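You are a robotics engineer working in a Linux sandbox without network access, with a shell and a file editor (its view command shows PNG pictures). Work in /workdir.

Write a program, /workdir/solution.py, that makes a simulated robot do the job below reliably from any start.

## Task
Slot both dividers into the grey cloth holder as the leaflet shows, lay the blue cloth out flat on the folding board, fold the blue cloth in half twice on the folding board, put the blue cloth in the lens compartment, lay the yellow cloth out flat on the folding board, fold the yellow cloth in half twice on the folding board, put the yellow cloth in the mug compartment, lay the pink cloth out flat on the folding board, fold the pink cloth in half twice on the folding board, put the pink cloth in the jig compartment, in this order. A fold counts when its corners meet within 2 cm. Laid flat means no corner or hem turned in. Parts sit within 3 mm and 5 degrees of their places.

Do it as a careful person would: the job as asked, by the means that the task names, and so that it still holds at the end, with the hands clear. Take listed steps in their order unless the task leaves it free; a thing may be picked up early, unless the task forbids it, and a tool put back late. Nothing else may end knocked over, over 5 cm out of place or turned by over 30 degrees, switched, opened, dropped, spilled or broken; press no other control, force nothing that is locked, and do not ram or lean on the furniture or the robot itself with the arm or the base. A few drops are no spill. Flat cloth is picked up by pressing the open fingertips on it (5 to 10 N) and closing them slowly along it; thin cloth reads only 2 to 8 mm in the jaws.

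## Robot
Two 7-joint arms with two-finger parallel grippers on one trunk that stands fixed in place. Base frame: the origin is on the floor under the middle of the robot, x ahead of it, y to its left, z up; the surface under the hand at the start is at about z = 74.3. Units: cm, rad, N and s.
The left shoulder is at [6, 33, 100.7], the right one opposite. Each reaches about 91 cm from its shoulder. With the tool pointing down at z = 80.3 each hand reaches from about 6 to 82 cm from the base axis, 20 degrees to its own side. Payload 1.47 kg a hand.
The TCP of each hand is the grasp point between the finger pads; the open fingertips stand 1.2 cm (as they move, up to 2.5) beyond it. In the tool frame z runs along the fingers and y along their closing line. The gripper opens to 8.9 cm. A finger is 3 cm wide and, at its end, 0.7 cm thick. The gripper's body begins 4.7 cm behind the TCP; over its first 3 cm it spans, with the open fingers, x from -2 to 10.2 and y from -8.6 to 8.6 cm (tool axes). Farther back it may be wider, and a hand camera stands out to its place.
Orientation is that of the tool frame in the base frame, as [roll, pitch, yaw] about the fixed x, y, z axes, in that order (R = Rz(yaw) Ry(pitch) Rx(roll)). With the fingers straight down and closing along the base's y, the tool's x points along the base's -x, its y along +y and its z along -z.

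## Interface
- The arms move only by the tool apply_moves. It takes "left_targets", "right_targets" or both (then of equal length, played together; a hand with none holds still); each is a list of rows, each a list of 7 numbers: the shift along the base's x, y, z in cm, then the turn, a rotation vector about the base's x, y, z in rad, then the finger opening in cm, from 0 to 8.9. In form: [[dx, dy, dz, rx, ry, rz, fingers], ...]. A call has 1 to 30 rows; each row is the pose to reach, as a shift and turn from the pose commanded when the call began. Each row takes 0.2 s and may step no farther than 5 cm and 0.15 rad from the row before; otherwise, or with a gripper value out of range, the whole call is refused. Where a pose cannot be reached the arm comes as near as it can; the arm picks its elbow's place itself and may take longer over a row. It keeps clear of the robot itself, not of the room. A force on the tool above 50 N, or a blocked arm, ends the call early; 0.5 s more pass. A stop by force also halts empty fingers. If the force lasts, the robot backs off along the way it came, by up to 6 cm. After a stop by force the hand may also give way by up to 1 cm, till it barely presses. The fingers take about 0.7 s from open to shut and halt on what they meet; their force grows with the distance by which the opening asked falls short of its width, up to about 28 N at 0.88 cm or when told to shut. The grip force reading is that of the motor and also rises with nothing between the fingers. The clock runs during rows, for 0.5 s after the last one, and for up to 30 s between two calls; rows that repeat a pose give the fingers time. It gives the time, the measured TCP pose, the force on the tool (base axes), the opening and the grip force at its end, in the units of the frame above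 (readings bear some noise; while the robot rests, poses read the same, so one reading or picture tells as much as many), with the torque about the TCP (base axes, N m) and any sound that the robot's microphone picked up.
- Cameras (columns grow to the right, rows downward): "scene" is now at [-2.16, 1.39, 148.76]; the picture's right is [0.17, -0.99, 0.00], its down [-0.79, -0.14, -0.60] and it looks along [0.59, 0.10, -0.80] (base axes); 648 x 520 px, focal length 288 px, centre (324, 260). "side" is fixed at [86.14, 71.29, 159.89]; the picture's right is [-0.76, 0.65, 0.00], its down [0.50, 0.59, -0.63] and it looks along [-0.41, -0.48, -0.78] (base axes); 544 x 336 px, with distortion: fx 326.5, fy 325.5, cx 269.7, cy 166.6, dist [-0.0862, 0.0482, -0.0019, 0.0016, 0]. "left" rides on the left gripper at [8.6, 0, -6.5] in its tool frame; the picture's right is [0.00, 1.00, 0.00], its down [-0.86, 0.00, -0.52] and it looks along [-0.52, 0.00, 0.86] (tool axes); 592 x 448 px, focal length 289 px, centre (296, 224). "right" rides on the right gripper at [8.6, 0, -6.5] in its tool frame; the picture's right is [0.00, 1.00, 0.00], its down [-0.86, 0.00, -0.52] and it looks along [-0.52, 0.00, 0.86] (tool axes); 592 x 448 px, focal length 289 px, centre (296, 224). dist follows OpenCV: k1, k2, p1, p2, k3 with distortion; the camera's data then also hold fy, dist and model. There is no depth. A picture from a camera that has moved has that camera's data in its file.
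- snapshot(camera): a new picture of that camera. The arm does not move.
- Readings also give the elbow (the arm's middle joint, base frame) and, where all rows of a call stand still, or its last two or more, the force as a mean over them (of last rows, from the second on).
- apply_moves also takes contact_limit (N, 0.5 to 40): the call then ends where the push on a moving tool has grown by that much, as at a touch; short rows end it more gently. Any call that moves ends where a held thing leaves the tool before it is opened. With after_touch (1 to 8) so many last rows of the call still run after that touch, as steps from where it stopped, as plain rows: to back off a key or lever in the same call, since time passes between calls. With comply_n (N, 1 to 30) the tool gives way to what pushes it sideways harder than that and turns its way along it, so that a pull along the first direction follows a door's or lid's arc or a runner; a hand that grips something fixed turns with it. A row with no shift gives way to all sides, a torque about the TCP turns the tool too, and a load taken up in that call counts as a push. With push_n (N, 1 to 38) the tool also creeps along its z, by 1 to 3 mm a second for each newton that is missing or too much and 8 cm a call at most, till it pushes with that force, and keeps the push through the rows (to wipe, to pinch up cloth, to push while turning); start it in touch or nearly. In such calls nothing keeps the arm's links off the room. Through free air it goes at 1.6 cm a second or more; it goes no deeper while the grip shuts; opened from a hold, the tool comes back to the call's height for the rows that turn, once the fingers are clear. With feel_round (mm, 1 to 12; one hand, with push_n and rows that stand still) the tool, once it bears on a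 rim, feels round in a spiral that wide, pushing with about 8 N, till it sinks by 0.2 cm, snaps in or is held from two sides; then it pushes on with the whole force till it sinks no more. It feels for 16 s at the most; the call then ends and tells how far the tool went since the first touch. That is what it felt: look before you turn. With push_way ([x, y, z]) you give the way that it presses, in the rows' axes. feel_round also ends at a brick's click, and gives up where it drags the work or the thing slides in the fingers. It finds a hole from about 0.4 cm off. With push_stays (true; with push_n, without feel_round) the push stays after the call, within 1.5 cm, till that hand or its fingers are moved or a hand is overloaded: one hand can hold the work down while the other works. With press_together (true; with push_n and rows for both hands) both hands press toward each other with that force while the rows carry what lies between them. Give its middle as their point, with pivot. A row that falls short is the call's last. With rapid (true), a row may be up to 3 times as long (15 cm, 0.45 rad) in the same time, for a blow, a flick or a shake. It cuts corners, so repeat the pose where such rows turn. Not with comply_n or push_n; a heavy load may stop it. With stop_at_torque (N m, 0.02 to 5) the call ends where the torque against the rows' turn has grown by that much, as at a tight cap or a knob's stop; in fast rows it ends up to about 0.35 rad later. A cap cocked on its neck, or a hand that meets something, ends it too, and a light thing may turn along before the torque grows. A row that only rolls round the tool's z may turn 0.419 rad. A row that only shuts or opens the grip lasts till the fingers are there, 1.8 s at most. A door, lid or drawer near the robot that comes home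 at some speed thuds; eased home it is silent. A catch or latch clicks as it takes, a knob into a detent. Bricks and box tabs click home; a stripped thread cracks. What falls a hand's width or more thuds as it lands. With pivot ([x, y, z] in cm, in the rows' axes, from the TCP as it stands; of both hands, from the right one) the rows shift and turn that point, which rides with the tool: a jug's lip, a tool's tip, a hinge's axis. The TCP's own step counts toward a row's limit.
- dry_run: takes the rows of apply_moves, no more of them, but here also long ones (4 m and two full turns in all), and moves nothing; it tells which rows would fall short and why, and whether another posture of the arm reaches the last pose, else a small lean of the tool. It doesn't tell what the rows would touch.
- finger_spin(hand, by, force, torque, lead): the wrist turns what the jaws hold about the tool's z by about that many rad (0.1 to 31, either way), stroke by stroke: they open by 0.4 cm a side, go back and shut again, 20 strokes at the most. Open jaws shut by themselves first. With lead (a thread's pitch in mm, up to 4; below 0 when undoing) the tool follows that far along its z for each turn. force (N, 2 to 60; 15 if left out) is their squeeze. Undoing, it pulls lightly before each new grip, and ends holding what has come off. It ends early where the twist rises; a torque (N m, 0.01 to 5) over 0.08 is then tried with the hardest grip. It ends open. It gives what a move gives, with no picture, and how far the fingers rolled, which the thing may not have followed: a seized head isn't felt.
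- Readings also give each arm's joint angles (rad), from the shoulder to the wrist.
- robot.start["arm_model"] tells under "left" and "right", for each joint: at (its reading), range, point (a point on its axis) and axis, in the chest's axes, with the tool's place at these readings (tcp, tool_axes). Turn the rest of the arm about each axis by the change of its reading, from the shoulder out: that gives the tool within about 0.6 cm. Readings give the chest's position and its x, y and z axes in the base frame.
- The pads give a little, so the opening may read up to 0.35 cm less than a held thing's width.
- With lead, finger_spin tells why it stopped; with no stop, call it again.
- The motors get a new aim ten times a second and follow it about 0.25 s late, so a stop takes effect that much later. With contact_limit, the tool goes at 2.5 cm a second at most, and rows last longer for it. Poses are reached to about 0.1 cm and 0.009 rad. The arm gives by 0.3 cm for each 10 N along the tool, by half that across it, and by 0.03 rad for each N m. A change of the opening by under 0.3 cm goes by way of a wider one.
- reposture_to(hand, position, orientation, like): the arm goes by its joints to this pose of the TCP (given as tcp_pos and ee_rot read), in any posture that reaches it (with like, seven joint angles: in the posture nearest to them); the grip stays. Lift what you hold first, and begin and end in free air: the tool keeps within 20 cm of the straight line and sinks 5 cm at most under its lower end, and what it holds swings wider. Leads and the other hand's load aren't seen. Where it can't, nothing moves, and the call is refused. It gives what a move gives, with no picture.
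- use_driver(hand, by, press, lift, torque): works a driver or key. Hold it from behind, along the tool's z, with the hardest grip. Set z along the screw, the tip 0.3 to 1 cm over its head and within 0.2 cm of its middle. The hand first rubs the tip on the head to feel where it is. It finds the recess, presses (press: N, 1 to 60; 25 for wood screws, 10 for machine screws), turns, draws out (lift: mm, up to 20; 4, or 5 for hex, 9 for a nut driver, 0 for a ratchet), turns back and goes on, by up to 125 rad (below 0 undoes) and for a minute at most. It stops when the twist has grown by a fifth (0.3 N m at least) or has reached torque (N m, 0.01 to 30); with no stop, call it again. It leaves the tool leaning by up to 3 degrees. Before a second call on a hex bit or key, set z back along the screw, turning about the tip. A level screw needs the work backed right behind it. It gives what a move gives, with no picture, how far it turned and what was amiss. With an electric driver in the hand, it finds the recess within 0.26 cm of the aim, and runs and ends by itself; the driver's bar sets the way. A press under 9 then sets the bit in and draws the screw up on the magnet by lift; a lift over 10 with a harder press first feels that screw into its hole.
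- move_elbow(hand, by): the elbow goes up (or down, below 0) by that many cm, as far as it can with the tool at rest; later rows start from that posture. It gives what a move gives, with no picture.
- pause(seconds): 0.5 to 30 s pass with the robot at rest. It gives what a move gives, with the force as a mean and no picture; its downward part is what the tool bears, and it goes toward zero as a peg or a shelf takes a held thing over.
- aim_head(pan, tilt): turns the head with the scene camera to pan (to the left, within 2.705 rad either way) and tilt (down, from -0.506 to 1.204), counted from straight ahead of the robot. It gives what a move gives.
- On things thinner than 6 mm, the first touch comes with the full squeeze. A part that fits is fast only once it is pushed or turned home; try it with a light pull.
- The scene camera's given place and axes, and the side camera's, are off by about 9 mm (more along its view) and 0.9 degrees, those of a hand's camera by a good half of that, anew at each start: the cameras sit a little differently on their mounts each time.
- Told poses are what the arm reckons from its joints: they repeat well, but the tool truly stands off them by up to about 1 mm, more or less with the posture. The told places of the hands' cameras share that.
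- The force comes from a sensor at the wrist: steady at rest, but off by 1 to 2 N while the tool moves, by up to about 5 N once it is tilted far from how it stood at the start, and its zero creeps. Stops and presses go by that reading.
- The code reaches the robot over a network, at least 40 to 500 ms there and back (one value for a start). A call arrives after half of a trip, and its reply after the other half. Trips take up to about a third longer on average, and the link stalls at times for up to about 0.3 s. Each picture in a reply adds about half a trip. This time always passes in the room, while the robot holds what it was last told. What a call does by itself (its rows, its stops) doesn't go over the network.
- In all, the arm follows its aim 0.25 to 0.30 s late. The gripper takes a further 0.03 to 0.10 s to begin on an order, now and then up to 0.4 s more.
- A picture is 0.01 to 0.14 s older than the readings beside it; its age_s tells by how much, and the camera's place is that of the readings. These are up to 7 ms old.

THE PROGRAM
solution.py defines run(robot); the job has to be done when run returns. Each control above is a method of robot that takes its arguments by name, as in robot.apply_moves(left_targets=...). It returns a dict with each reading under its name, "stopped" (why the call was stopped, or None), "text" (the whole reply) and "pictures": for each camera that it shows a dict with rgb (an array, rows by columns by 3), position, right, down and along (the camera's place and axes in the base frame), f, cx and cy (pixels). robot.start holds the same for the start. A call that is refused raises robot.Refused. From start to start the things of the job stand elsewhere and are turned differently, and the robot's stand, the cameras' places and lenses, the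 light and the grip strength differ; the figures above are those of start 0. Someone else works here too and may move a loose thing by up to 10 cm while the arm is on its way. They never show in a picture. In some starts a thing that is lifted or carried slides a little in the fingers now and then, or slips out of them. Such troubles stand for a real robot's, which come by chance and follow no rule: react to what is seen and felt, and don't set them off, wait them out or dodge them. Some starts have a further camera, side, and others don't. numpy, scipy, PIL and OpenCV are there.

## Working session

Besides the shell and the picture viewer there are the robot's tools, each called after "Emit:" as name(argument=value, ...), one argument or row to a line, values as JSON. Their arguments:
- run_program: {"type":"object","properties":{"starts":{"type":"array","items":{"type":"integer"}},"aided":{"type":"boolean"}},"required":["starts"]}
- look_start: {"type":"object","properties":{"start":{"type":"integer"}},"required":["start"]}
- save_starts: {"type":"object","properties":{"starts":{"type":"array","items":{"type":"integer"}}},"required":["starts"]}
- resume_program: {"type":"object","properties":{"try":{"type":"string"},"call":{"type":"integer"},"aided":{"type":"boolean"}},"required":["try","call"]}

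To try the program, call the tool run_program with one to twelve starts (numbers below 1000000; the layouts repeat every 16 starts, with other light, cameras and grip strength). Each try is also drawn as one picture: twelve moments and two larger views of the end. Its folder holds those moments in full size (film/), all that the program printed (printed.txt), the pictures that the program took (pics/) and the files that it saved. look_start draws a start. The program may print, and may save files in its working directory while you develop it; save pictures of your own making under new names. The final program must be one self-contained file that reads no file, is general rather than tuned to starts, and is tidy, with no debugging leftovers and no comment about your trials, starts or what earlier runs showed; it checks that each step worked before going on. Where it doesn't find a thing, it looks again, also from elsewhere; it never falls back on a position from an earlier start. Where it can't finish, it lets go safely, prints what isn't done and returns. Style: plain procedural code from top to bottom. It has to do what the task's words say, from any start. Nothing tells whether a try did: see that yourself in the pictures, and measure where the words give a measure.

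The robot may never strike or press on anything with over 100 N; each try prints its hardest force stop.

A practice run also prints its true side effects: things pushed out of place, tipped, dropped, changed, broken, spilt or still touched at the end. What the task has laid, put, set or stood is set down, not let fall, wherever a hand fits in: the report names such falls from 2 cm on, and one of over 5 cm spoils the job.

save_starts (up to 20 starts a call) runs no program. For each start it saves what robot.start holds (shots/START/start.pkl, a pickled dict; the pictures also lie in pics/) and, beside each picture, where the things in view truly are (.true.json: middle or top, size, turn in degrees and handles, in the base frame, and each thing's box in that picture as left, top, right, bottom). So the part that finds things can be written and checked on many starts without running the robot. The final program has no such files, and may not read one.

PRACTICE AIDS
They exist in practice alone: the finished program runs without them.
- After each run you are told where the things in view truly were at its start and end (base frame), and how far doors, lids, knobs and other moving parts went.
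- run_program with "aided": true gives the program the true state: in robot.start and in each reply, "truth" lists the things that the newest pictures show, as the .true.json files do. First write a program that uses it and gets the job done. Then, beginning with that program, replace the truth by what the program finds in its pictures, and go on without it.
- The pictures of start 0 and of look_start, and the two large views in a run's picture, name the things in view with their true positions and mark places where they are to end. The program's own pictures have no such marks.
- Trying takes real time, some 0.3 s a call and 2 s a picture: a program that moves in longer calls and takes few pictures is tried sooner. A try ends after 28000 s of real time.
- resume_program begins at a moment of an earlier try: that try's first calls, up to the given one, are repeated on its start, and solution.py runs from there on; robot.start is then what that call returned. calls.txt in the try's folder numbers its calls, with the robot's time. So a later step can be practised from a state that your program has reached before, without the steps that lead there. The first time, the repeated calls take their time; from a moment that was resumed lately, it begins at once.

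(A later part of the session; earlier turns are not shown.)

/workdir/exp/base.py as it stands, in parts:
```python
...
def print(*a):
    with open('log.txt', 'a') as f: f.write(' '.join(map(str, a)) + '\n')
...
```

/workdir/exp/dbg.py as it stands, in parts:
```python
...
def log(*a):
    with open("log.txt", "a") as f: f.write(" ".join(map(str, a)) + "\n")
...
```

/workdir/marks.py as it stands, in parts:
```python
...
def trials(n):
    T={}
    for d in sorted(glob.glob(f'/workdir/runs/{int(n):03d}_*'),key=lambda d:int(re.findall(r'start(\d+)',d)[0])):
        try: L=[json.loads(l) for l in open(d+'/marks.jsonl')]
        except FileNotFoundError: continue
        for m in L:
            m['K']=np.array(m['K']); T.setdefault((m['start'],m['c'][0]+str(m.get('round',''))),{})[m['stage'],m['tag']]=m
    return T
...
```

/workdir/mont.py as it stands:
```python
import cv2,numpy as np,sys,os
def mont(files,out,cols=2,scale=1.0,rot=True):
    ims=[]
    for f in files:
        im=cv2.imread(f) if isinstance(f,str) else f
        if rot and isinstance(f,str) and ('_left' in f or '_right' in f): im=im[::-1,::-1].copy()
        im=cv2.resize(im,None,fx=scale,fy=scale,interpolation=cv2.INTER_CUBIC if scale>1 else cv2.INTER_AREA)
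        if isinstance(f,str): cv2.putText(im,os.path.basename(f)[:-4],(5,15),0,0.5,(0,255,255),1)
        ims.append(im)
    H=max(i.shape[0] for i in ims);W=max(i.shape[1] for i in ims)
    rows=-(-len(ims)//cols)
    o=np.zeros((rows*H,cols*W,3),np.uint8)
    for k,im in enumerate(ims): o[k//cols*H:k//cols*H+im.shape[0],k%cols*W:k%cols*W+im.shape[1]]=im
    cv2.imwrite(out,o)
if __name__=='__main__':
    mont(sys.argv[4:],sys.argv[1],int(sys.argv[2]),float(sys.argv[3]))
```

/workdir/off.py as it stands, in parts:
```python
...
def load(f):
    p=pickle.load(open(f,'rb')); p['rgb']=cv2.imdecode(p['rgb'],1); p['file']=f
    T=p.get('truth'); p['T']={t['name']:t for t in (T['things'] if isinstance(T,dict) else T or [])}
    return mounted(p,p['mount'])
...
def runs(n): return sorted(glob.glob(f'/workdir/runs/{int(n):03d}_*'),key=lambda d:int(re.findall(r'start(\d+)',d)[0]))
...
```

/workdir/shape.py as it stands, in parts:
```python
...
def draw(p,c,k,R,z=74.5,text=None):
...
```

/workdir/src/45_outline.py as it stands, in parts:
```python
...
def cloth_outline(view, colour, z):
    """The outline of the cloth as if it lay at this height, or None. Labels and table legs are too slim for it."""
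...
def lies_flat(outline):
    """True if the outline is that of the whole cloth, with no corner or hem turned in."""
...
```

```bash
cd /workdir && cat marks.py f1.py res.py stages.py zoom.py ed.py; python3 - <<'E'
import pickle,glob
f=sorted(glob.glob('runs/018_start2/p*.pkl'))[-1]
d=pickle.load(open(f,'rb'))
T=d['truth']
for t in (T['things'] if isinstance(T,dict) else T):
    if 'cloth' in t['name'] and 'holder' not in t['name']: print(t)
E
nproc
```

```text
import json,glob,sys,re,numpy as np
np.set_printoptions(precision=1,suppress=True,linewidth=220)
def trials(n):
    T={}
    for d in sorted(glob.glob(f'/workdir/runs/{int(n):03d}_*'),key=lambda d:int(re.findall(r'start(\d+)',d)[0])):
        try: L=[json.loads(l) for l in open(d+'/marks.jsonl')]
        except FileNotFoundError: continue
        for m in L:
            m['K']=np.array(m['K']); T.setdefault((m['start'],m['c'][0]+str(m.get('round',''))),{})[m['stage'],m['tag']]=m
    return T
def order(t):
    """indices: bottom-left, top-left, top-right, bottom-right (after fold 1)"""
    m=t['L','end']; K=m['K']; h=m['hem']
    return [int(np.argmax(K[:,0]*sx+K[:,1]*sy)) for sx,sy in ((h,1),(-h,1),(-h,-1),(h,-1))]
def f(v): return ' '.join('%4.1f'%x for x in np.ravel(v))
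from marks import *
T=trials(sys.argv[1])
def order(t):
    h=t['F1','end']['hem']; K=t['L','end']['K']
    if t['F1','end']['V']['f1']=='mid': h=-h
    return [int(np.argmax(K[:,0]*sx+K[:,1]*sy)) for sx,sy in ((h,1),(-h,1),(-h,-1),(h,-1))]
if __name__=='__main__':
  for k,t in sorted(((k,t) for k,t in T.items() if ('F1','end') in t),key=lambda kt:[kt[1]['F1','end']['V'][x] for x in ('f1','inset1','inset0')]):
    o=order(t); m=t['F1','end']; V=m['V']; s=np.array([m['hem'],1,1])
    K={g:t[g]['K'][o]*s for g in t if g[0] in('L','F1')}
    K0=K['L','end']; E=K['F1','end']
    print('%2d%s'%k,V['f1'][0],V['inset1'],V['inset0'],V['dwell'],'L',t['L','end']['open'],'top',t.get(('L','laid'),{'top':0})['top'],t['L','end']['top'],'z',f(K0[:,2]),'|',f((E[1]-E[0])[:2]),' ',f((E[2]-E[3])[:2]),'z',f(E[:,2]),'t',m['top'], f((K['F1','opened'][[1,2]]-K['F1','opened'][[0,3]])[:,0]) if ('F1','opened') in K else '')
# python3 res.py 018_start2 ... -> exp/known.py with calibration per start
import sys,pickle,glob,numpy as np
K={}
for d in sys.argv[1:]:
    p=pickle.load(open(sorted(glob.glob(f'runs/{d}/p[0-9]*.pkl'))[-1],'rb'))
    K[int(d.split('start')[-1])]=dict(mount={h:m.tolist() for h,m in p['mount'].items()},board=p['known']['board'].tolist(),holder=p['known']['holder'].tolist())
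open('exp/known.py','w').write('KNOWN = '+repr(K)+'''
RUN = int(os.getcwd().split("/")[-1].split("_")[0]) if "runs" in os.getcwd() else 0
def resumed(robot):
    job = connect(robot); k = KNOWN[START]
    job["mount"] = {h: np.array(m) for h, m in k["mount"].items()}
    job["board"], job["holder"] = np.array(k["board"]), np.array(k["holder"])
    job["table"] = job["board"][2] - BOARD_THICK; job["level"] = {h: job["board"][2] for h in HANDS}; job["hem"] = job["board"][3]; job["others"] = []
    return job
''')
from off import *
# stages.py run starts stage-list cols px : last far look of each stage per cloth
def crop(p,c,k,R,z=74.7,dots=True):
    t=p['T'].get(c+' cloth'); cen=np.array(t['centre'][:2]) if t else on_level(p,np.array([296,160.]),74.3)[:2]
    R=np.array(R); im=up(resample(p,p['rgb'],level_grid(cen-R,cen+R-1e-3,z,k))[0]); im=np.clip(255*(im/255.)**0.8,0,255).astype(np.uint8)
    n=np.array(im.shape[:2])
    if t and dots:
        for q in t['own_corners']:
            u=(n-1-(on_level(p,project(p,q),z)[:2]-(cen-R))*k)[::-1]*8
            cv2.circle(im,(int(u[0]),int(u[1])),12,(0,255,0) if q[2]>74.75 else (255,255,255),-1,cv2.LINE_AA,3)
    return label(im,f"{p['file'].split('start')[-1][:-4]} {p['tag'][:4]}")
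def lasts(d):
    L={}
    for p in loadall(d):
        if p['tag'] and p['camera']!='scene' and p['eye'][2]>97: L[p['tag']]=p
    return L
if __name__=='__main__':
    ims=[]; k=float(sys.argv[5]); R=[float(x) for x in sys.argv[6].split(',')]
    for d in runs(sys.argv[1]):
        if sys.argv[2]!='all' and d.split('start')[-1] not in sys.argv[2].split(','): continue
        for tag,p in lasts(d).items():
            if tag.split()[0] in sys.argv[3].split(','): ims.append(crop(p,tag.split()[1],k,R))
    mont(ims,'/workdir/view/a.png',int(sys.argv[4]),1)
from off import *
# zoom.py dirs tags cols scale
ims=[]; tags=sys.argv[2].split(','); cols=int(sys.argv[3]); k=float(sys.argv[4])
for d in sum([runs(n) if n.isdigit() else glob.glob('/workdir/runs/'+n) for n in sys.argv[1].split(',')],[]):
    for p in loadall(d):
        if p['tag'] and p['tag'][:2]=='z ' and any(p['tag'][2:].startswith(t) for t in tags) and p['camera']!='scene':
            im=cv2.resize(p['rgb'][200:390,186:406,::-1],None,fx=k,fy=k,interpolation=cv2.INTER_CUBIC)
            im=np.clip(255*(im/255.)**0.7,0,255).astype(np.uint8)
            ims.append(label(im,f"{d.split('start')[-1]} p{p['id']} {p['tag'][2:]}"))
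mont(ims,'/workdir/view/b.png',cols,1); print(len(ims))
import re,glob
def sub(name, new):
    for path in glob.glob('/workdir/src/*.py'):
        s=open(path).read()
        m=re.search(r'^def '+name+r'\(.*?(?=^def |^# -----|\Z)', s, re.S|re.M)
        if m:
            open(path,'w').write(s[:m.start()]+(new.strip('\n')+'\n\n\n' if new.strip() else '')+s[m.end():]); return
    raise KeyError(name)
def rep(old, new):
    hits=[p for p in glob.glob('/workdir/src/*.py') for _ in range(open(p).read().count(old))]
    assert len(hits)==1,(old,hits)
    s=open(hits[0]).read(); open(hits[0],'w').write(s.replace(old,new))
{'name': 'blue cloth', 'centre': [34.8, -51.1, 75.3], 'corners': [[27.9, -44.5, 75.8], [28.9, -57.1, 74.9], [40.7, -58.4, 76.4], [38.9, -43.8, 74.8]], 'top_z': 77.9, 'own_corners': [[43.5, -54.4, 74.7], [37.3, -43.8, 74.6], [38.9, -43.8, 74.8], [37.4, -45.2, 75.0]], 'lies_open': 0.28}
{'name': 'yellow cloth', 'centre': [32.7, -67.1, 75.2], 'corners': [[25.9, -61.3, 75.3], [26.3, -72.8, 75.4], [39.1, -73.1, 74.6], [37.9, -59.9, 75.6]], 'top_z': 77.2, 'own_corners': [[37.9, -59.9, 75.6], [37.4, -60.6, 76.8], [38.2, -63.0, 74.5], [39.0, -62.8, 75.3]], 'lies_open': 0.27}
{'name': 'pink cloth', 'centre': [50.7, -50.2, 75.2], 'corners': [[44.3, -56.2, 74.8], [56.9, -55.6, 75.1], [57.6, -44.4, 75.1], [44.3, -43.2, 74.8]], 'top_z': 77.7, 'own_corners': [[57.6, -44.4, 75.1], [55.7, -44.0, 77.1], [55.9, -47.7, 74.5], [56.8, -44.7, 74.6]], 'lies_open': 0.26}
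2
```

```bash
cd /workdir && python3 stages.py 18 0,1,2,3,7,8,9 F2,S 8 10 10,10 && cat off.py
```

```text
"""offline helpers: loads src/*.py into this namespace"""
import glob,pickle,os,sys,re
exec(''.join(open(f).read() for f in sorted(glob.glob('/workdir/src/*.py'))))
from mont import mont
np.set_printoptions(precision=2,suppress=True,linewidth=200)
def load(f):
    p=pickle.load(open(f,'rb')); p['rgb']=cv2.imdecode(p['rgb'],1); p['file']=f
    T=p.get('truth'); p['T']={t['name']:t for t in (T['things'] if isinstance(T,dict) else T or [])}
    return mounted(p,p['mount'])
def loadall(d): return [load(f) for f in sorted(glob.glob(d+'/p[0-9]*.pkl'))]
def runs(n): return sorted(glob.glob(f'/workdir/runs/{int(n):03d}_*'),key=lambda d:int(re.findall(r'start(\d+)',d)[0]))
def up(im):
    """level grid image (x cols, y rows) -> robot's view (x up, y left), BGR"""
    im=im.swapaxes(0,1)[::-1,::-1]
    return np.ascontiguousarray(im[...,::-1]) if im.ndim==3 else cv2.cvtColor(np.ascontiguousarray(im),cv2.COLOR_GRAY2BGR)
def label(im,t,y=14): cv2.putText(im,str(t),(3,y),0,0.45,(0,0,0),3); cv2.putText(im,str(t),(3,y),0,0.45,(0,255,255),1); return im
def pic(p): return label(np.ascontiguousarray(p['rgb'][::-1,::-1,::-1] if p['camera']!='scene' else p['rgb'][...,::-1]),f"{p['file'][-17:-4]} {p['tag']}")
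```

View /workdir/view/a.png

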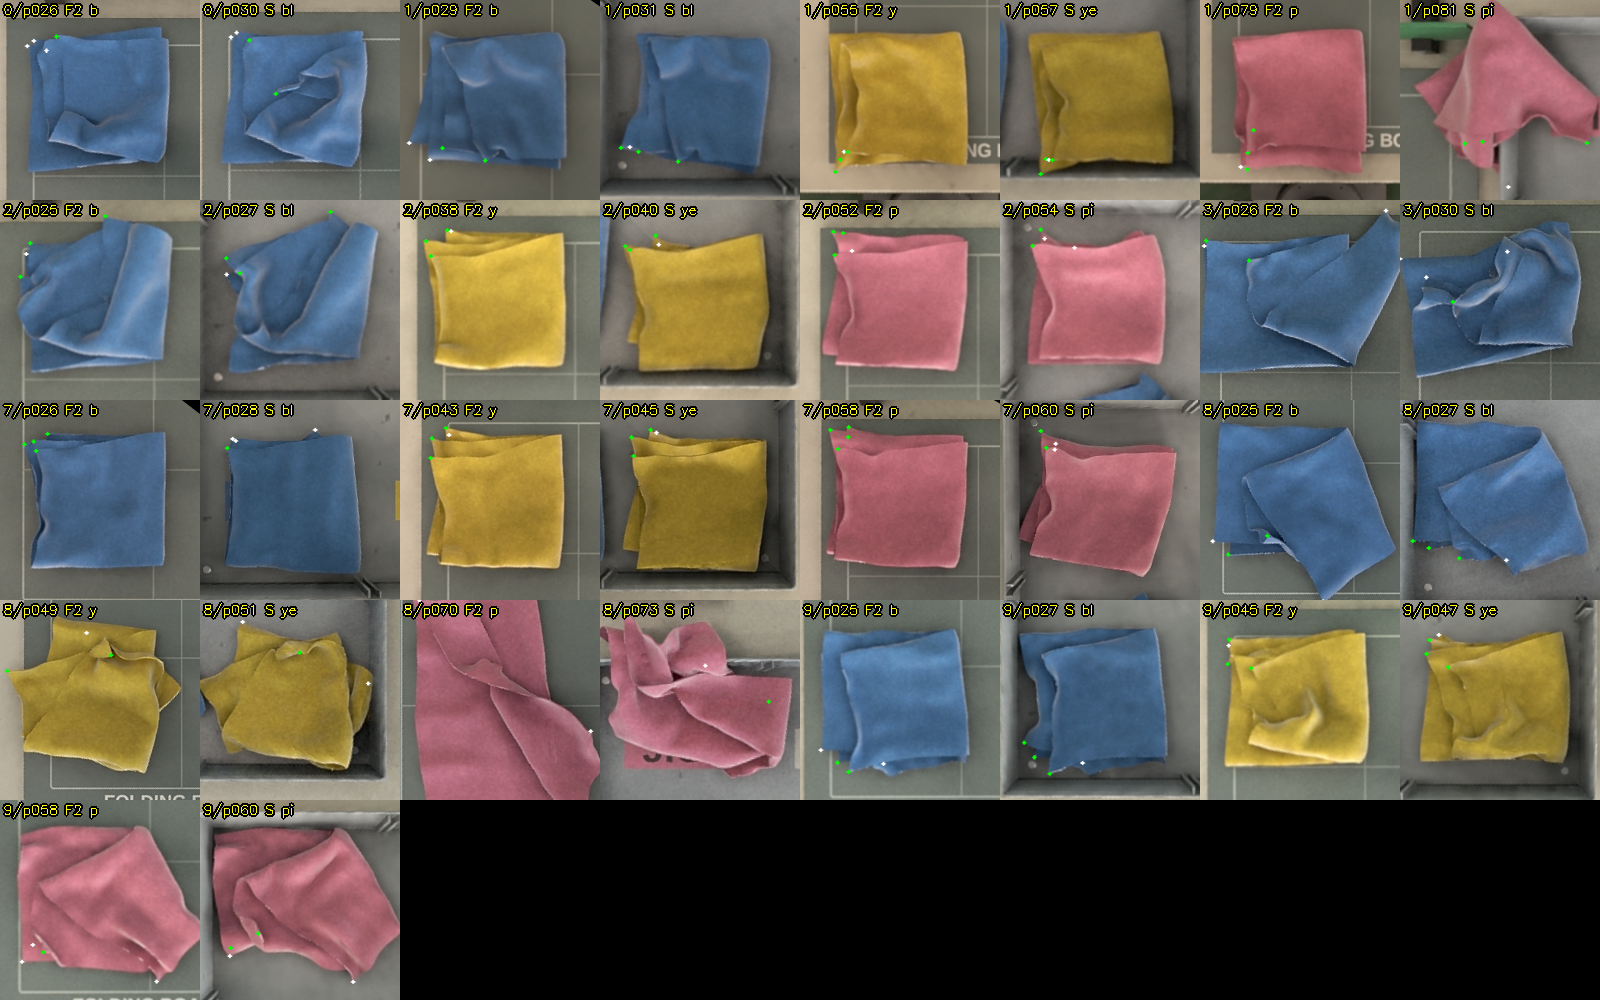

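```bash
cd /workdir && cat seq.py && python3 seq.py 17 | cut -c1-200; python3 seq.py 16 | cut -c1-200 | head -40
```

```text
import sys,glob,re
S={'fetch_cloth':'F','shake_out':'K','slide_cloth':'s','spread':'P','press_flat':'p','brush':'b'}
for d in sorted(glob.glob(f'/workdir/runs/{int(sys.argv[1]):03d}_*'),key=lambda d:int(re.findall(r'start(\d+)',d)[0])):
    out=d.split('/')[-1]+': '
    for l in open(d+'/log.txt'):
        w=l.split()
        if not w: continue
        if '!!' in l:
            t=l.split('!!')[1]
            out+='['+w[0][1:]+('L' if 'left the tool' in t else 'F' if 'force on the tool' in t else 'M' if 'meet' in t else 'S' if 'stretched' in t else 'J' if 'joint' in t else 'B' if 'block' in t else 'T' if 'thud' in t else '?')+']'
        elif w[0][1:] in S: out+=S[w[0][1:]]+' '
        elif w[0] in('@take_edge','@still_there','@grab'):
            if w[-1]=='False': out+={'@take_edge':'x','@still_there':'m','@grab':'g'}[w[0]]
        elif w[0][0]=='@': out+='\n   '+l[1:].strip().replace(',','').replace("'",'')[:int(sys.argv[2]) if len(sys.argv)>2 else 140]+' '
    print(out)
017_start0: 
   blue 173.6 F P 
   yellow 402.9 F P P 
   pink 704.0 F s P s s s s s 
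   FAIL it would not lie flat 
017_start1: 
   blue 169.2 F s P 
   yellow 413.0 F P P 
   pink 705.8 F s xP P s P P 
017_start2: 
   blue 167.1 F P 
   yellow 380.0 F P 
   pink 609.3 F s P 
017_start4: 
   blue 168.6 F s P 
   yellow 414.9 F P 
   pink 644.1 F s P 
017_start5: 
   blue 181.0 F P 
   yellow 419.9 F P s P s P s P 
   FAIL it would not lie flat 
017_start6: 
   blue 186.7 F s [123L]P 
   yellow 453.4 F P s P 
   pink 796.7 F s P s P 
017_start7: 
   blue 176.5 F s P 
   yellow 431.0 F P s P 
   pink 758.1 F s P 
017_start8: 
   blue 176.6 F s P 
   yellow 418.6 F P s P s s s P 
   FAIL it would not lie flat 
017_start10: 
   blue 200.6 F P 
   yellow 466.6 F P s P 
   pink 830.0 F s P s xP P s s 
   FAIL it would not lie flat 
017_start11: 
   blue 169.2 F s 
   yellow 341.2 F P 
   pink 552.3 F s P [347F]P 
017_start15: 
   blue 178.0 F s P 
   yellow 431.2 F P 
   pink 656.0 F s P s P P s P 
   FAIL it would not lie flat 
017_start45: 
   blue 208.5 F P s 
   yellow 491.8 F P s P 
   pink 848.5 F s P s P s P s 
   FAIL it would not lie flat 
016_start0: 
   V blue 2.5 3.0 F s P s P P P P P P s P P P P s P P P P P P 
   R blue flat gap 36.3 [[11.7 12.7 0.9] [-13.1 11.4 0.1] [-12.3 -14.5 0.1] [11.9 -12.1 0.1]] 1.0 top 1.1 
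   R blue fold1 gap 3.1 [[-12.2 11.0 1.2] [-12.8 10.8 0.1] [-13.1 -14.7 0.1] [-10.5 -13.5 1.2]] 0.53 top 1.4 
   R blue fold2 gap 3.5 [[-12.8 9.4 0.9] [-13.5 9.2 0.1] [-12.7 7.6 1.3] [-10.4 8.5 1.6]] 0.27 top 4.0 
   R blue stowed gap 4.8 [[-11.4 -21.6 0.5] [-12.3 -23.7 0.2] [-10.5 -23.6 0.9] [-7.7 -22.5 1.1]] 0.26 top 3.8 
016_start1: 
   V blue 4.0 3.0 gF F s P P s s s s s P s s s P P P P P P P P P P 
   FAIL it would not lie flat 
016_start6: 
   V blue 1.5 2.6 gF F K K s K P s s s s s s s s s s s s s s s s s 
   FAIL it would not lie flat 
   V yellow 3 3.5 K K K K [332J][336J]K [345J][349J]K [358J][362J]K [372J][376J]K [379J]gK K s K K [443L]P P P P P P P P P P P 
   FAIL it would not lie flat 
016_start7: 
   V blue 3 3.5 gF F K K K K K K K K K K K K K K K K K K s K K K 
   FAIL it would not lie flat 
016_start10: 
   V blue 1.5 2.6 gF F s P s P s s s s s P P s s s P s s s s s s s 
   FAIL it would not lie flat 
016_start13: 
   V blue 4.0 3.0 F K K K K s [131L]P K K K K K K K K P s P P P P P P P 
   FAIL it would not lie flat 
```

```bash
cd /workdir && cat flat.py; cat shape.py | head -40; grep -n "photo\|^@" runs/017_start5/log.txt | sed -n 18,60p | cut -c1-100
```

```text
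from shape import *
# flat.py run 5y,8y cols px
ims=[]; cols=int(sys.argv[3])
for s in sys.argv[2].split(','):
    P=[p for p in loadall(f'/workdir/runs/{int(sys.argv[1]):03d}_start{s[:-1]}') if p['tag'] and p['tag'][:3]=='L '+s[-1] and p['camera']!='scene' and p['eye'][2]>100]
    row=[draw(p,p['tag'].split()[1],float(sys.argv[4]),20) for p in P]
    ims+=row if len(sys.argv)>5 else (row+[row[0]*0]*cols)[:cols]
mont(ims,'/workdir/view/a.png',cols,1)
from off import *
# shape.py dirs tags cols px half
def draw(p,c,k,R,z=74.5,text=None):
    o=cloth_outline(p,c,z)
    cen=on_level(p,np.array([296,160.]),74.3)[:2] if o is None else (o.min(0)+o.max(0))/2
    g=level_grid(cen-R,cen+R-1e-3,z,k); im=up(resample(p,p['rgb'],g)[0]); n=im.shape[0]
    P=lambda q:(np.round((n-1-(np.asarray(q)[...,:2]-(cen-R))*k)[...,::-1]*8)).astype(np.int32)
    t=p['T'].get(c+' cloth')
    if o is not None:
        cv2.polylines(im,[P(o)],True,(255,255,255),1,cv2.LINE_AA,3)
        C=corners_of(o)
        for e in sorted(edges_of(o),key=lambda e:e['flaw'])[:3]:
            a,b=e['ends']; m=(a+b)/2*0.8+0.2*cen
            cv2.putText(im,f"{e['flaw']:.1f}",tuple(int(v) for v in P(m)//8+[-10,4]),0,0.4,(0,255,0),1)
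        for x in C:
            cv2.circle(im,tuple(int(v) for v in P(x['place'])),16,(0,255,255),1,cv2.LINE_AA,3)
            cv2.putText(im,f"{x['flaw']:.1f}",tuple(int(v) for v in P(x['place']*0.8+0.2*cen)//8+[-10,4]),0,0.35,(255,255,255),1)
        label(im,f"{area_of(o)/676:.2f}/{t['lies_open'] if t else ''}",n-5)
    if t:
        for q in t['own_corners']: cv2.circle(im,tuple(int(v) for v in P(on_level(p,project(p,q),z))),16,(0,0,255),-1,cv2.LINE_AA,3)
    return label(im,text or f"{p['file'].split('start')[-1][:-4]} {p['tag']}")
def which(p):
    for c in LABELS:
        if c in p['tag']: return c
    cen=on_level(p,np.array([296,160.]),74.3)
    return min((c for c in LABELS if c+' cloth' in p['T']),key=lambda c:np.linalg.norm(p['T'][c+' cloth']['centre']-cen))
if __name__=='__main__':
    ims=[]; tags=sys.argv[2].split(','); cols=int(sys.argv[3]); k=float(sys.argv[4]); R=float(sys.argv[5])
    for d in sum([runs(n) if n.isdigit() else glob.glob('/workdir/runs/'+n) for n in sys.argv[1].split(',')],[]):
        for p in loadall(d):
            if p['tag'] and any(re.match(t,p['tag']) for t in tags) and p['camera']!='scene': ims.append(draw(p,which(p),k,R))
    mont(ims,'/workdir/view/a.png',cols,1); print(len(ims))
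62:  #62 photo p018 scene None
64:  #64 photo p019 right None
79:  #79 photo p020 right None
87:@blue 181.0
89:  #88 photo p021 scene L blue
91:  #90 photo p022 left L blue
96:@grab left -> True
103:@fetch_cloth -> None
105:  #102 photo p023 left L blue
107:  #104 photo p024 right still_there
108:@still_there right blue -> True
109:  #105 photo p025 left still_there
110:@still_there left blue -> True
117:@take_edge blue -> True
139:@spread blue -> None
142:  #135 photo p026 left L blue
144:  #137 photo p027 right still_there
145:@still_there right blue -> True
146:  #138 photo p028 left still_there
147:@still_there left blue -> True
154:@take_edge blue -> True
177:  #167 photo p029 right F1 blue
179:  #169 photo p030 right still_there
180:@still_there right blue -> True
184:@take_edge blue -> True
198:  #186 photo p031 right F2 blue
200:  #188 photo p032 right still_there
201:@still_there right blue -> True
205:@take_edge blue -> True
214:  #200 photo p033 right S blue
215:@yellow 419.9
217:  #202 photo p034 scene L yellow
219:  #204 photo p035 left L yellow
224:@grab left -> True
231:@fetch_cloth -> None
233:  #216 photo p036 left L yellow
235:  #218 photo p037 right still_there
236:@still_there right yellow -> True
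237:  #219 photo p038 left still_there
238:@still_there left yellow -> True
245:@take_edge yellow -> True
267:@spread yellow -> None
270:  #249 photo p039 left L yellow
```

```bash
cd /workdir && python3 flat.py 17 0y,0p,1y,1p,5y,6y,6p,7y,8y,10y,10p,15p,45y,45p 8 5 x; python3 - <<'E'
import cv2
im=cv2.imread('/workdir/view/a.png'); print(im.shape)
E
cat > flat2.py <<'E'
from shape import *
# flat2.py run cols px [bad] : the look before and after the first spread of each cloth
ims=[]
for d in runs(sys.argv[1]):
    L=open(d+'/log.txt').read().split('\n'); seen=set(); prev=None; after=False
    for l in L:
        m=re.search(r'photo (p\d+) (left|right) L (\w+)',l)
        if l.startswith('@spread'): after=True
        if m:
            c=m[3]
            if after and c not in seen:
                seen.add(c); p=load(f'{d}/{m[1]}.pkl'); o=cloth_outline(p,c,74.5)
                if len(sys.argv)<5 or not lies_flat(o):
                    ims+=[draw(load(f'{d}/{prev}.pkl'),c,float(sys.argv[3]),18),draw(p,c,float(sys.argv[3]),18)]
            after=False; prev=m[1]
mont(ims,'/workdir/view/a.png',int(sys.argv[2]),1); print(len(ims))
E
python3 flat2.py 17 8 5.5 bad
```

```text
(2400, 1600, 3)
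30
```

View /workdir/view/a.png

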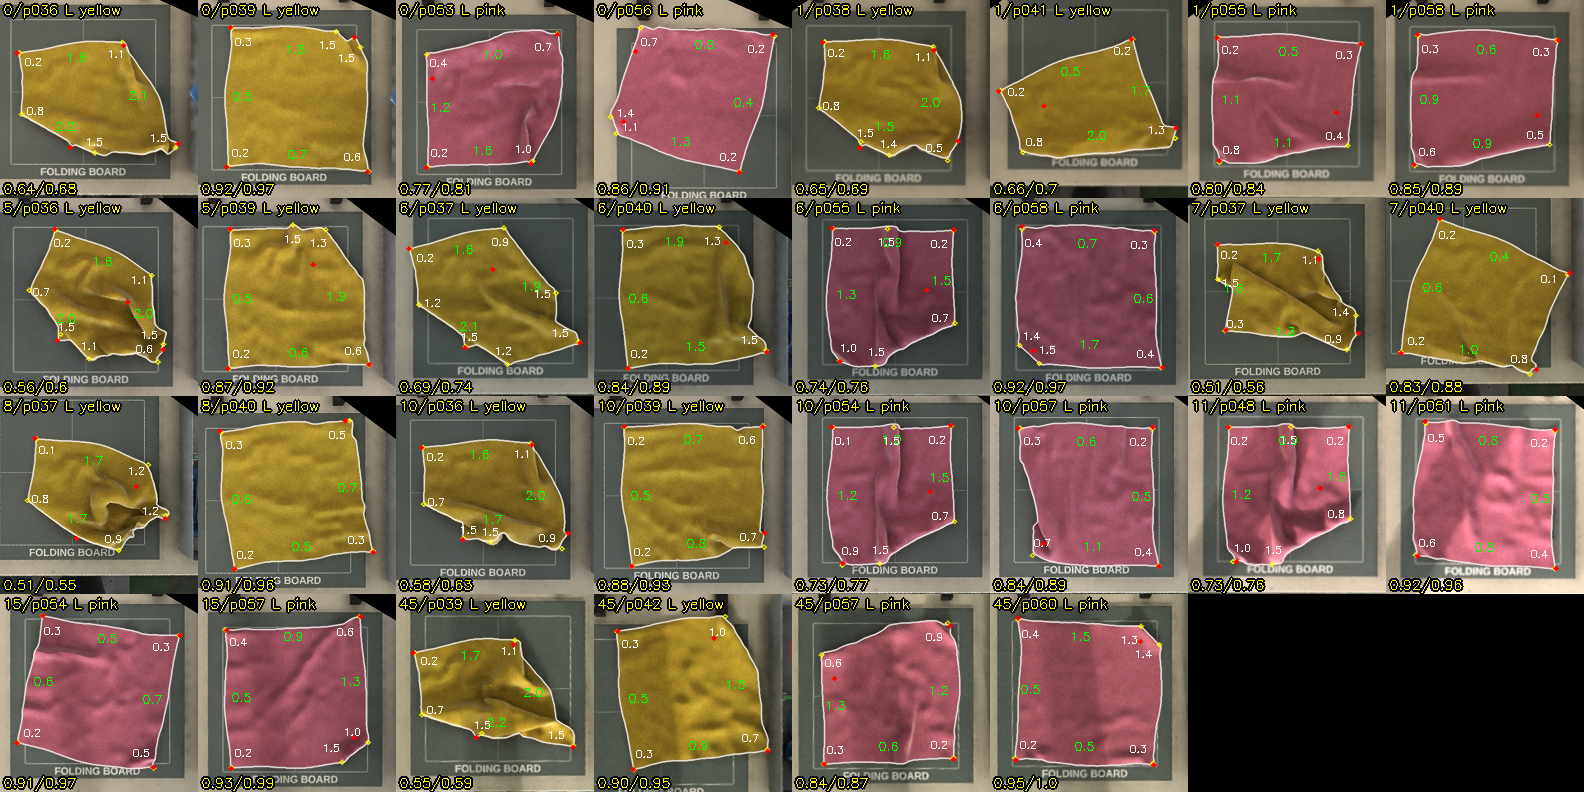

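```bash
cd /workdir && python3 - <<'E'
from marks import *
T=trials(17)
R=[]
for k,t in T.items():
    if ('F1','opened') not in t: continue
    h=t['F1','held']; P=t['F1','pinched']
    for hand in ('left','right'):
        q=np.array(h['hands'][hand]); i=np.linalg.norm(h['K']-q[:3],axis=1).argmin()
        p=np.array(P['hands'][hand]); s=np.sign(q[0]-p[0]); S=np.array([s,1 if hand=='left' else -1,1])
        z=np.array([1,1,0])
        K0=t['L','end']['K'][i]
        R.append((((t['F1','end']['K'][i]-q[:3])*S)[0],'%2d%s %s'%(k[0],k[1],hand[0]),f((K0-p[:3]*z)*S*[-1,1,1]),'o %.2f'%q[3],f((h['K'][i]-q[:3])*S),f((t['F1','opened']['K'][i]-q[:3]*z)*S),f((t['F1','end']['K'][i]-q[:3]*z)*S),h['V'].get('pin')))
print('id | start rel hand | open | held | opened | end | pin')
for r in sorted(R): print(*r[1:],sep=' | ')
E
```

```text
id | start rel hand | open | held | opened | end | pin
11y r |  2.8  1.6  0.3 | o 0.24 | -0.1  1.0  0.0 | -0.7  1.3  2.1 | -1.7 -0.1  0.6 | 0
 1b l |  2.3  2.0  0.1 | o 0.03 | -0.5  1.4 -0.2 | -1.5  1.7  0.5 | -1.5  1.9  0.3 | 0
10y l |  2.3  1.5  0.3 | o 0.24 | -0.1  1.5  0.1 | -0.1  1.9  1.4 |  0.3  2.1  1.3 | 0
 2b r |  2.1  1.8  1.0 | o 0.20 | -0.1  1.4  1.4 |  1.5  1.8  0.7 |  1.1  1.8  0.6 | 0
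 4y r |  2.2  2.1  0.5 | o 0.20 |  0.1  1.9  0.9 |  1.4  1.9  0.6 |  1.2  2.1  0.4 | 1
45b r |  0.4 -0.2  0.1 | o 0.33 |  0.1 -0.7 -0.0 | -0.0 -0.7  0.4 |  1.3 -0.8  1.4 | 1
 4p r |  2.1  1.4  1.2 | o 0.20 |  0.1  0.8  1.1 |  1.4  1.4  1.5 |  1.4  2.1  0.6 | 1
 1p r |  2.2  1.7  0.6 | o 0.20 |  0.2  1.1  0.6 |  1.4  1.2  0.5 |  1.4  1.4  0.5 | 1
11b l |  2.8  1.3  0.2 | o 0.24 | -0.3  1.2  0.0 |  1.1  1.2  1.6 |  1.4  1.5  1.5 | 1
 7p r |  3.0  1.4  0.1 | o 0.24 |  0.1  1.5  0.1 |  0.8  1.5  1.5 |  1.5  1.8  1.4 | 0
15y l |  2.7  1.4  0.2 | o 0.25 | -0.1  1.2  0.0 |  0.7  1.4  1.6 |  1.5  1.6  1.2 | 1
45y r |  2.6  1.7  0.1 | o 0.22 |  0.0  1.0 -0.0 |  1.5  1.0  1.7 |  1.5  1.5  1.2 | 0
15b r |  1.4  1.5  0.1 | o 0.25 |  0.1  1.0  0.6 |  1.5  1.1  1.3 |  1.6  2.1  1.7 | 1
 1b r |  1.8  1.2  0.4 | o 0.84 | -0.3  1.0  1.2 |  0.8  0.8  1.7 |  1.6  1.5  0.9 | 0
 0y r |  2.4  1.2  1.4 | o 0.15 |  0.0  0.7  1.3 |  1.9  1.0  0.8 |  1.6  1.3  0.8 | 1
 0y l |  2.7  1.7  0.1 | o 0.24 | -0.0  1.6  0.0 |  0.6  1.7  1.4 |  1.7  1.9  1.4 | 1
 4b l |  2.6  1.2  0.1 | o 0.24 | -0.2  0.9 -0.1 |  0.7  0.9  1.8 |  1.7  1.3  1.7 | 1
 6b l |  2.9  1.3  0.1 | o 0.25 | -0.2  1.3  0.0 |  0.9  1.3  1.6 |  1.7  1.3  1.5 | 1
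 6p l |  2.6  1.1  0.9 | o 0.25 | -0.1  0.7  0.9 |  1.7  0.9  0.9 |  1.8  1.4  0.6 | 0
 0b l |  2.6  1.7  0.1 | o 0.24 | -0.0  1.8 -0.0 |  1.3  1.8  1.4 |  1.9  1.9  1.4 | 0
 2p l |  1.7  1.1  0.9 | o 0.25 | -0.1  0.4  1.2 |  1.6  0.2  1.6 |  1.9  1.0  0.8 | 1
 1y r |  2.3  1.2  1.0 | o 0.20 |  0.1  0.3  1.6 |  1.9  0.8  1.5 |  1.9  1.8  1.0 | 1
 4y l |  2.7  1.4  0.1 | o 0.24 | -0.1  1.2 -0.1 |  1.3  1.2  1.7 |  1.9  1.2  1.3 | 1
11b r | -19.1 -3.9  0.2 | o 0.24 |  0.7 -0.3 -0.9 |  0.9 -0.5  0.2 |  2.0 -1.1  0.2 | 1
 1y l |  2.4  1.8  0.1 | o 0.23 | -0.1  0.8 -0.0 |  1.8  0.9  1.6 |  2.0  1.0  1.2 | 1
 7y l |  2.6  1.8  0.1 | o 0.24 | -0.0  1.3 -0.0 |  1.5  1.3  1.6 |  2.1  1.5  1.2 | 1
 6b r |  2.6  1.8  0.1 | o 0.68 | -0.0  1.4  0.6 |  0.6  0.9  1.8 |  2.1  1.6  1.5 | 1
11p l |  2.5  1.9  0.3 | o 0.24 | -0.0  0.5  0.2 |  1.2  0.3  2.2 |  2.1  0.7  1.7 | 1
 1p l |  2.4  1.5  0.1 | o 0.23 | -0.1  0.8  0.0 |  1.3  0.3  2.0 |  2.1  0.7  1.7 | 1
 4b r |  1.7  1.7  0.1 | o 0.28 |  0.0  0.3  0.8 |  1.8  1.2  1.6 |  2.1  1.8  1.5 | 1
 4p l |  2.4  1.3  0.1 | o 0.24 | -0.1  0.5 -0.1 |  1.3  0.6  1.7 |  2.2  0.7  1.1 | 1
 2p r |  2.8  1.5  0.1 | o 0.25 | -0.1  1.3  0.0 |  1.4  1.2  2.1 |  2.3  1.3  1.9 | 1
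 7y r |  2.7  1.7  0.6 | o 0.24 |  0.0  0.3  2.0 |  2.5  1.3  0.9 |  2.3  1.8  0.4 | 1
15y r |  2.3  1.5  0.1 | o 0.25 | -0.1  0.4  0.1 |  1.2  0.3  1.8 |  2.4  1.3  1.2 | 1
 8b l |  2.4  1.2  1.5 | o 0.25 | -0.1  0.0  1.9 |  2.2 -0.6  0.2 |  2.4  0.6  0.2 | 1
11y l |  2.6  1.7  0.2 | o 0.24 | -0.2  0.8  0.1 | -1.6  1.3  1.4 |  2.6  2.2  1.9 | 0
15b l |  2.7  1.4  0.1 | o 0.25 | -0.2  1.2 -0.0 |  1.1  0.7  1.7 |  2.8  0.7  1.4 | 1
 7b l |  2.6  1.1  0.1 | o 0.24 | -0.0  0.2  1.1 |  2.8 -0.4  1.2 |  2.9  1.0  0.6 | 1
11p r |  2.4  1.3  1.0 | o 0.20 | -0.1  0.9  1.9 |  3.1  1.2  0.4 |  2.9  1.5  0.3 | 1
 2y l |  2.6  1.6  0.2 | o 0.20 | -0.1  0.9  0.4 | -1.3  0.8  1.7 |  3.0  1.9  1.0 | 1
 2b l |  2.5  1.7  0.1 | o 0.17 |  0.0  1.1  0.9 |  3.2  1.0  0.9 |  3.1  1.2  0.9 | 0
10y r |  1.9  1.9  1.0 | o 0.16 |  0.0  1.8  1.0 |  3.3  1.3  0.6 |  3.2  1.3  0.4 | 0
45b l |  2.4  1.7  0.2 | o 0.15 |  0.0  0.9  1.0 | -0.5  1.4  1.7 |  3.3  1.1  0.1 | 1
10b l |  2.5  1.4  0.2 | o 0.20 | -0.1  1.0  0.2 | -0.6  0.9  1.9 |  3.4  1.4  0.6 | 1
 6y l |  1.2  0.9  2.3 | o 0.15 |  0.0  0.3  2.3 |  3.2 -1.1  0.6 |  3.4  1.2  0.5 | 1
 0b r |  2.4  1.4  0.8 | o 0.15 | -0.0  1.6  1.1 |  3.4  1.5  0.1 |  3.5  1.5  0.1 | 0
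45y l |  2.5  2.0  0.8 | o 0.18 | -0.1  1.7  1.1 | -0.1  2.1  0.5 |  3.5  1.3  1.0 | 0
 6y r |  2.2  1.8  0.1 | o 0.20 |  0.0  2.2  0.1 |  0.8  2.1  2.2 |  3.7  2.0  0.4 | 1
 8b r |  2.5  2.3  0.1 | o 0.15 |  0.2  1.9 -0.6 |  3.4  1.1  2.4 |  3.7  1.2  1.6 | 1
 7p l |  2.7  1.6  0.1 | o 0.24 | -0.2  1.4 -0.0 |  3.0  1.1  2.6 |  3.9  1.4  1.8 | 0
10b r |  2.3  1.9  0.4 | o 0.12 | -1.7  0.9 -0.4 | -2.2  1.1  0.5 |  4.2  1.2  1.6 | 1
 2y r |  2.3  1.7  0.1 | o 0.20 |  0.0  1.0  0.2 |  0.1  0.8  2.6 |  4.6  0.5  0.3 | 1
 6p r |  2.7  1.8  0.5 | o 0.25 | -0.1  1.4  1.3 |  4.2  2.4  2.2 |  4.9  2.2  0.8 | 0
 7b r |  2.6  1.6  0.4 | o 0.24 |  0.1  0.9  1.0 |  1.7  0.6  1.4 |  6.0 -0.2  1.7 | 1
 5b l |  2.5  1.6  1.2 | o 0.15 | -0.1  0.6  1.7 |  1.2  0.5  2.2 |  6.5 -0.3  0.0 | 1
 5b r |  2.5  1.8  0.1 | o 0.20 |  0.0  1.8  0.8 | -1.4  1.6  1.4 |  7.1  1.0  1.0 | 1
```

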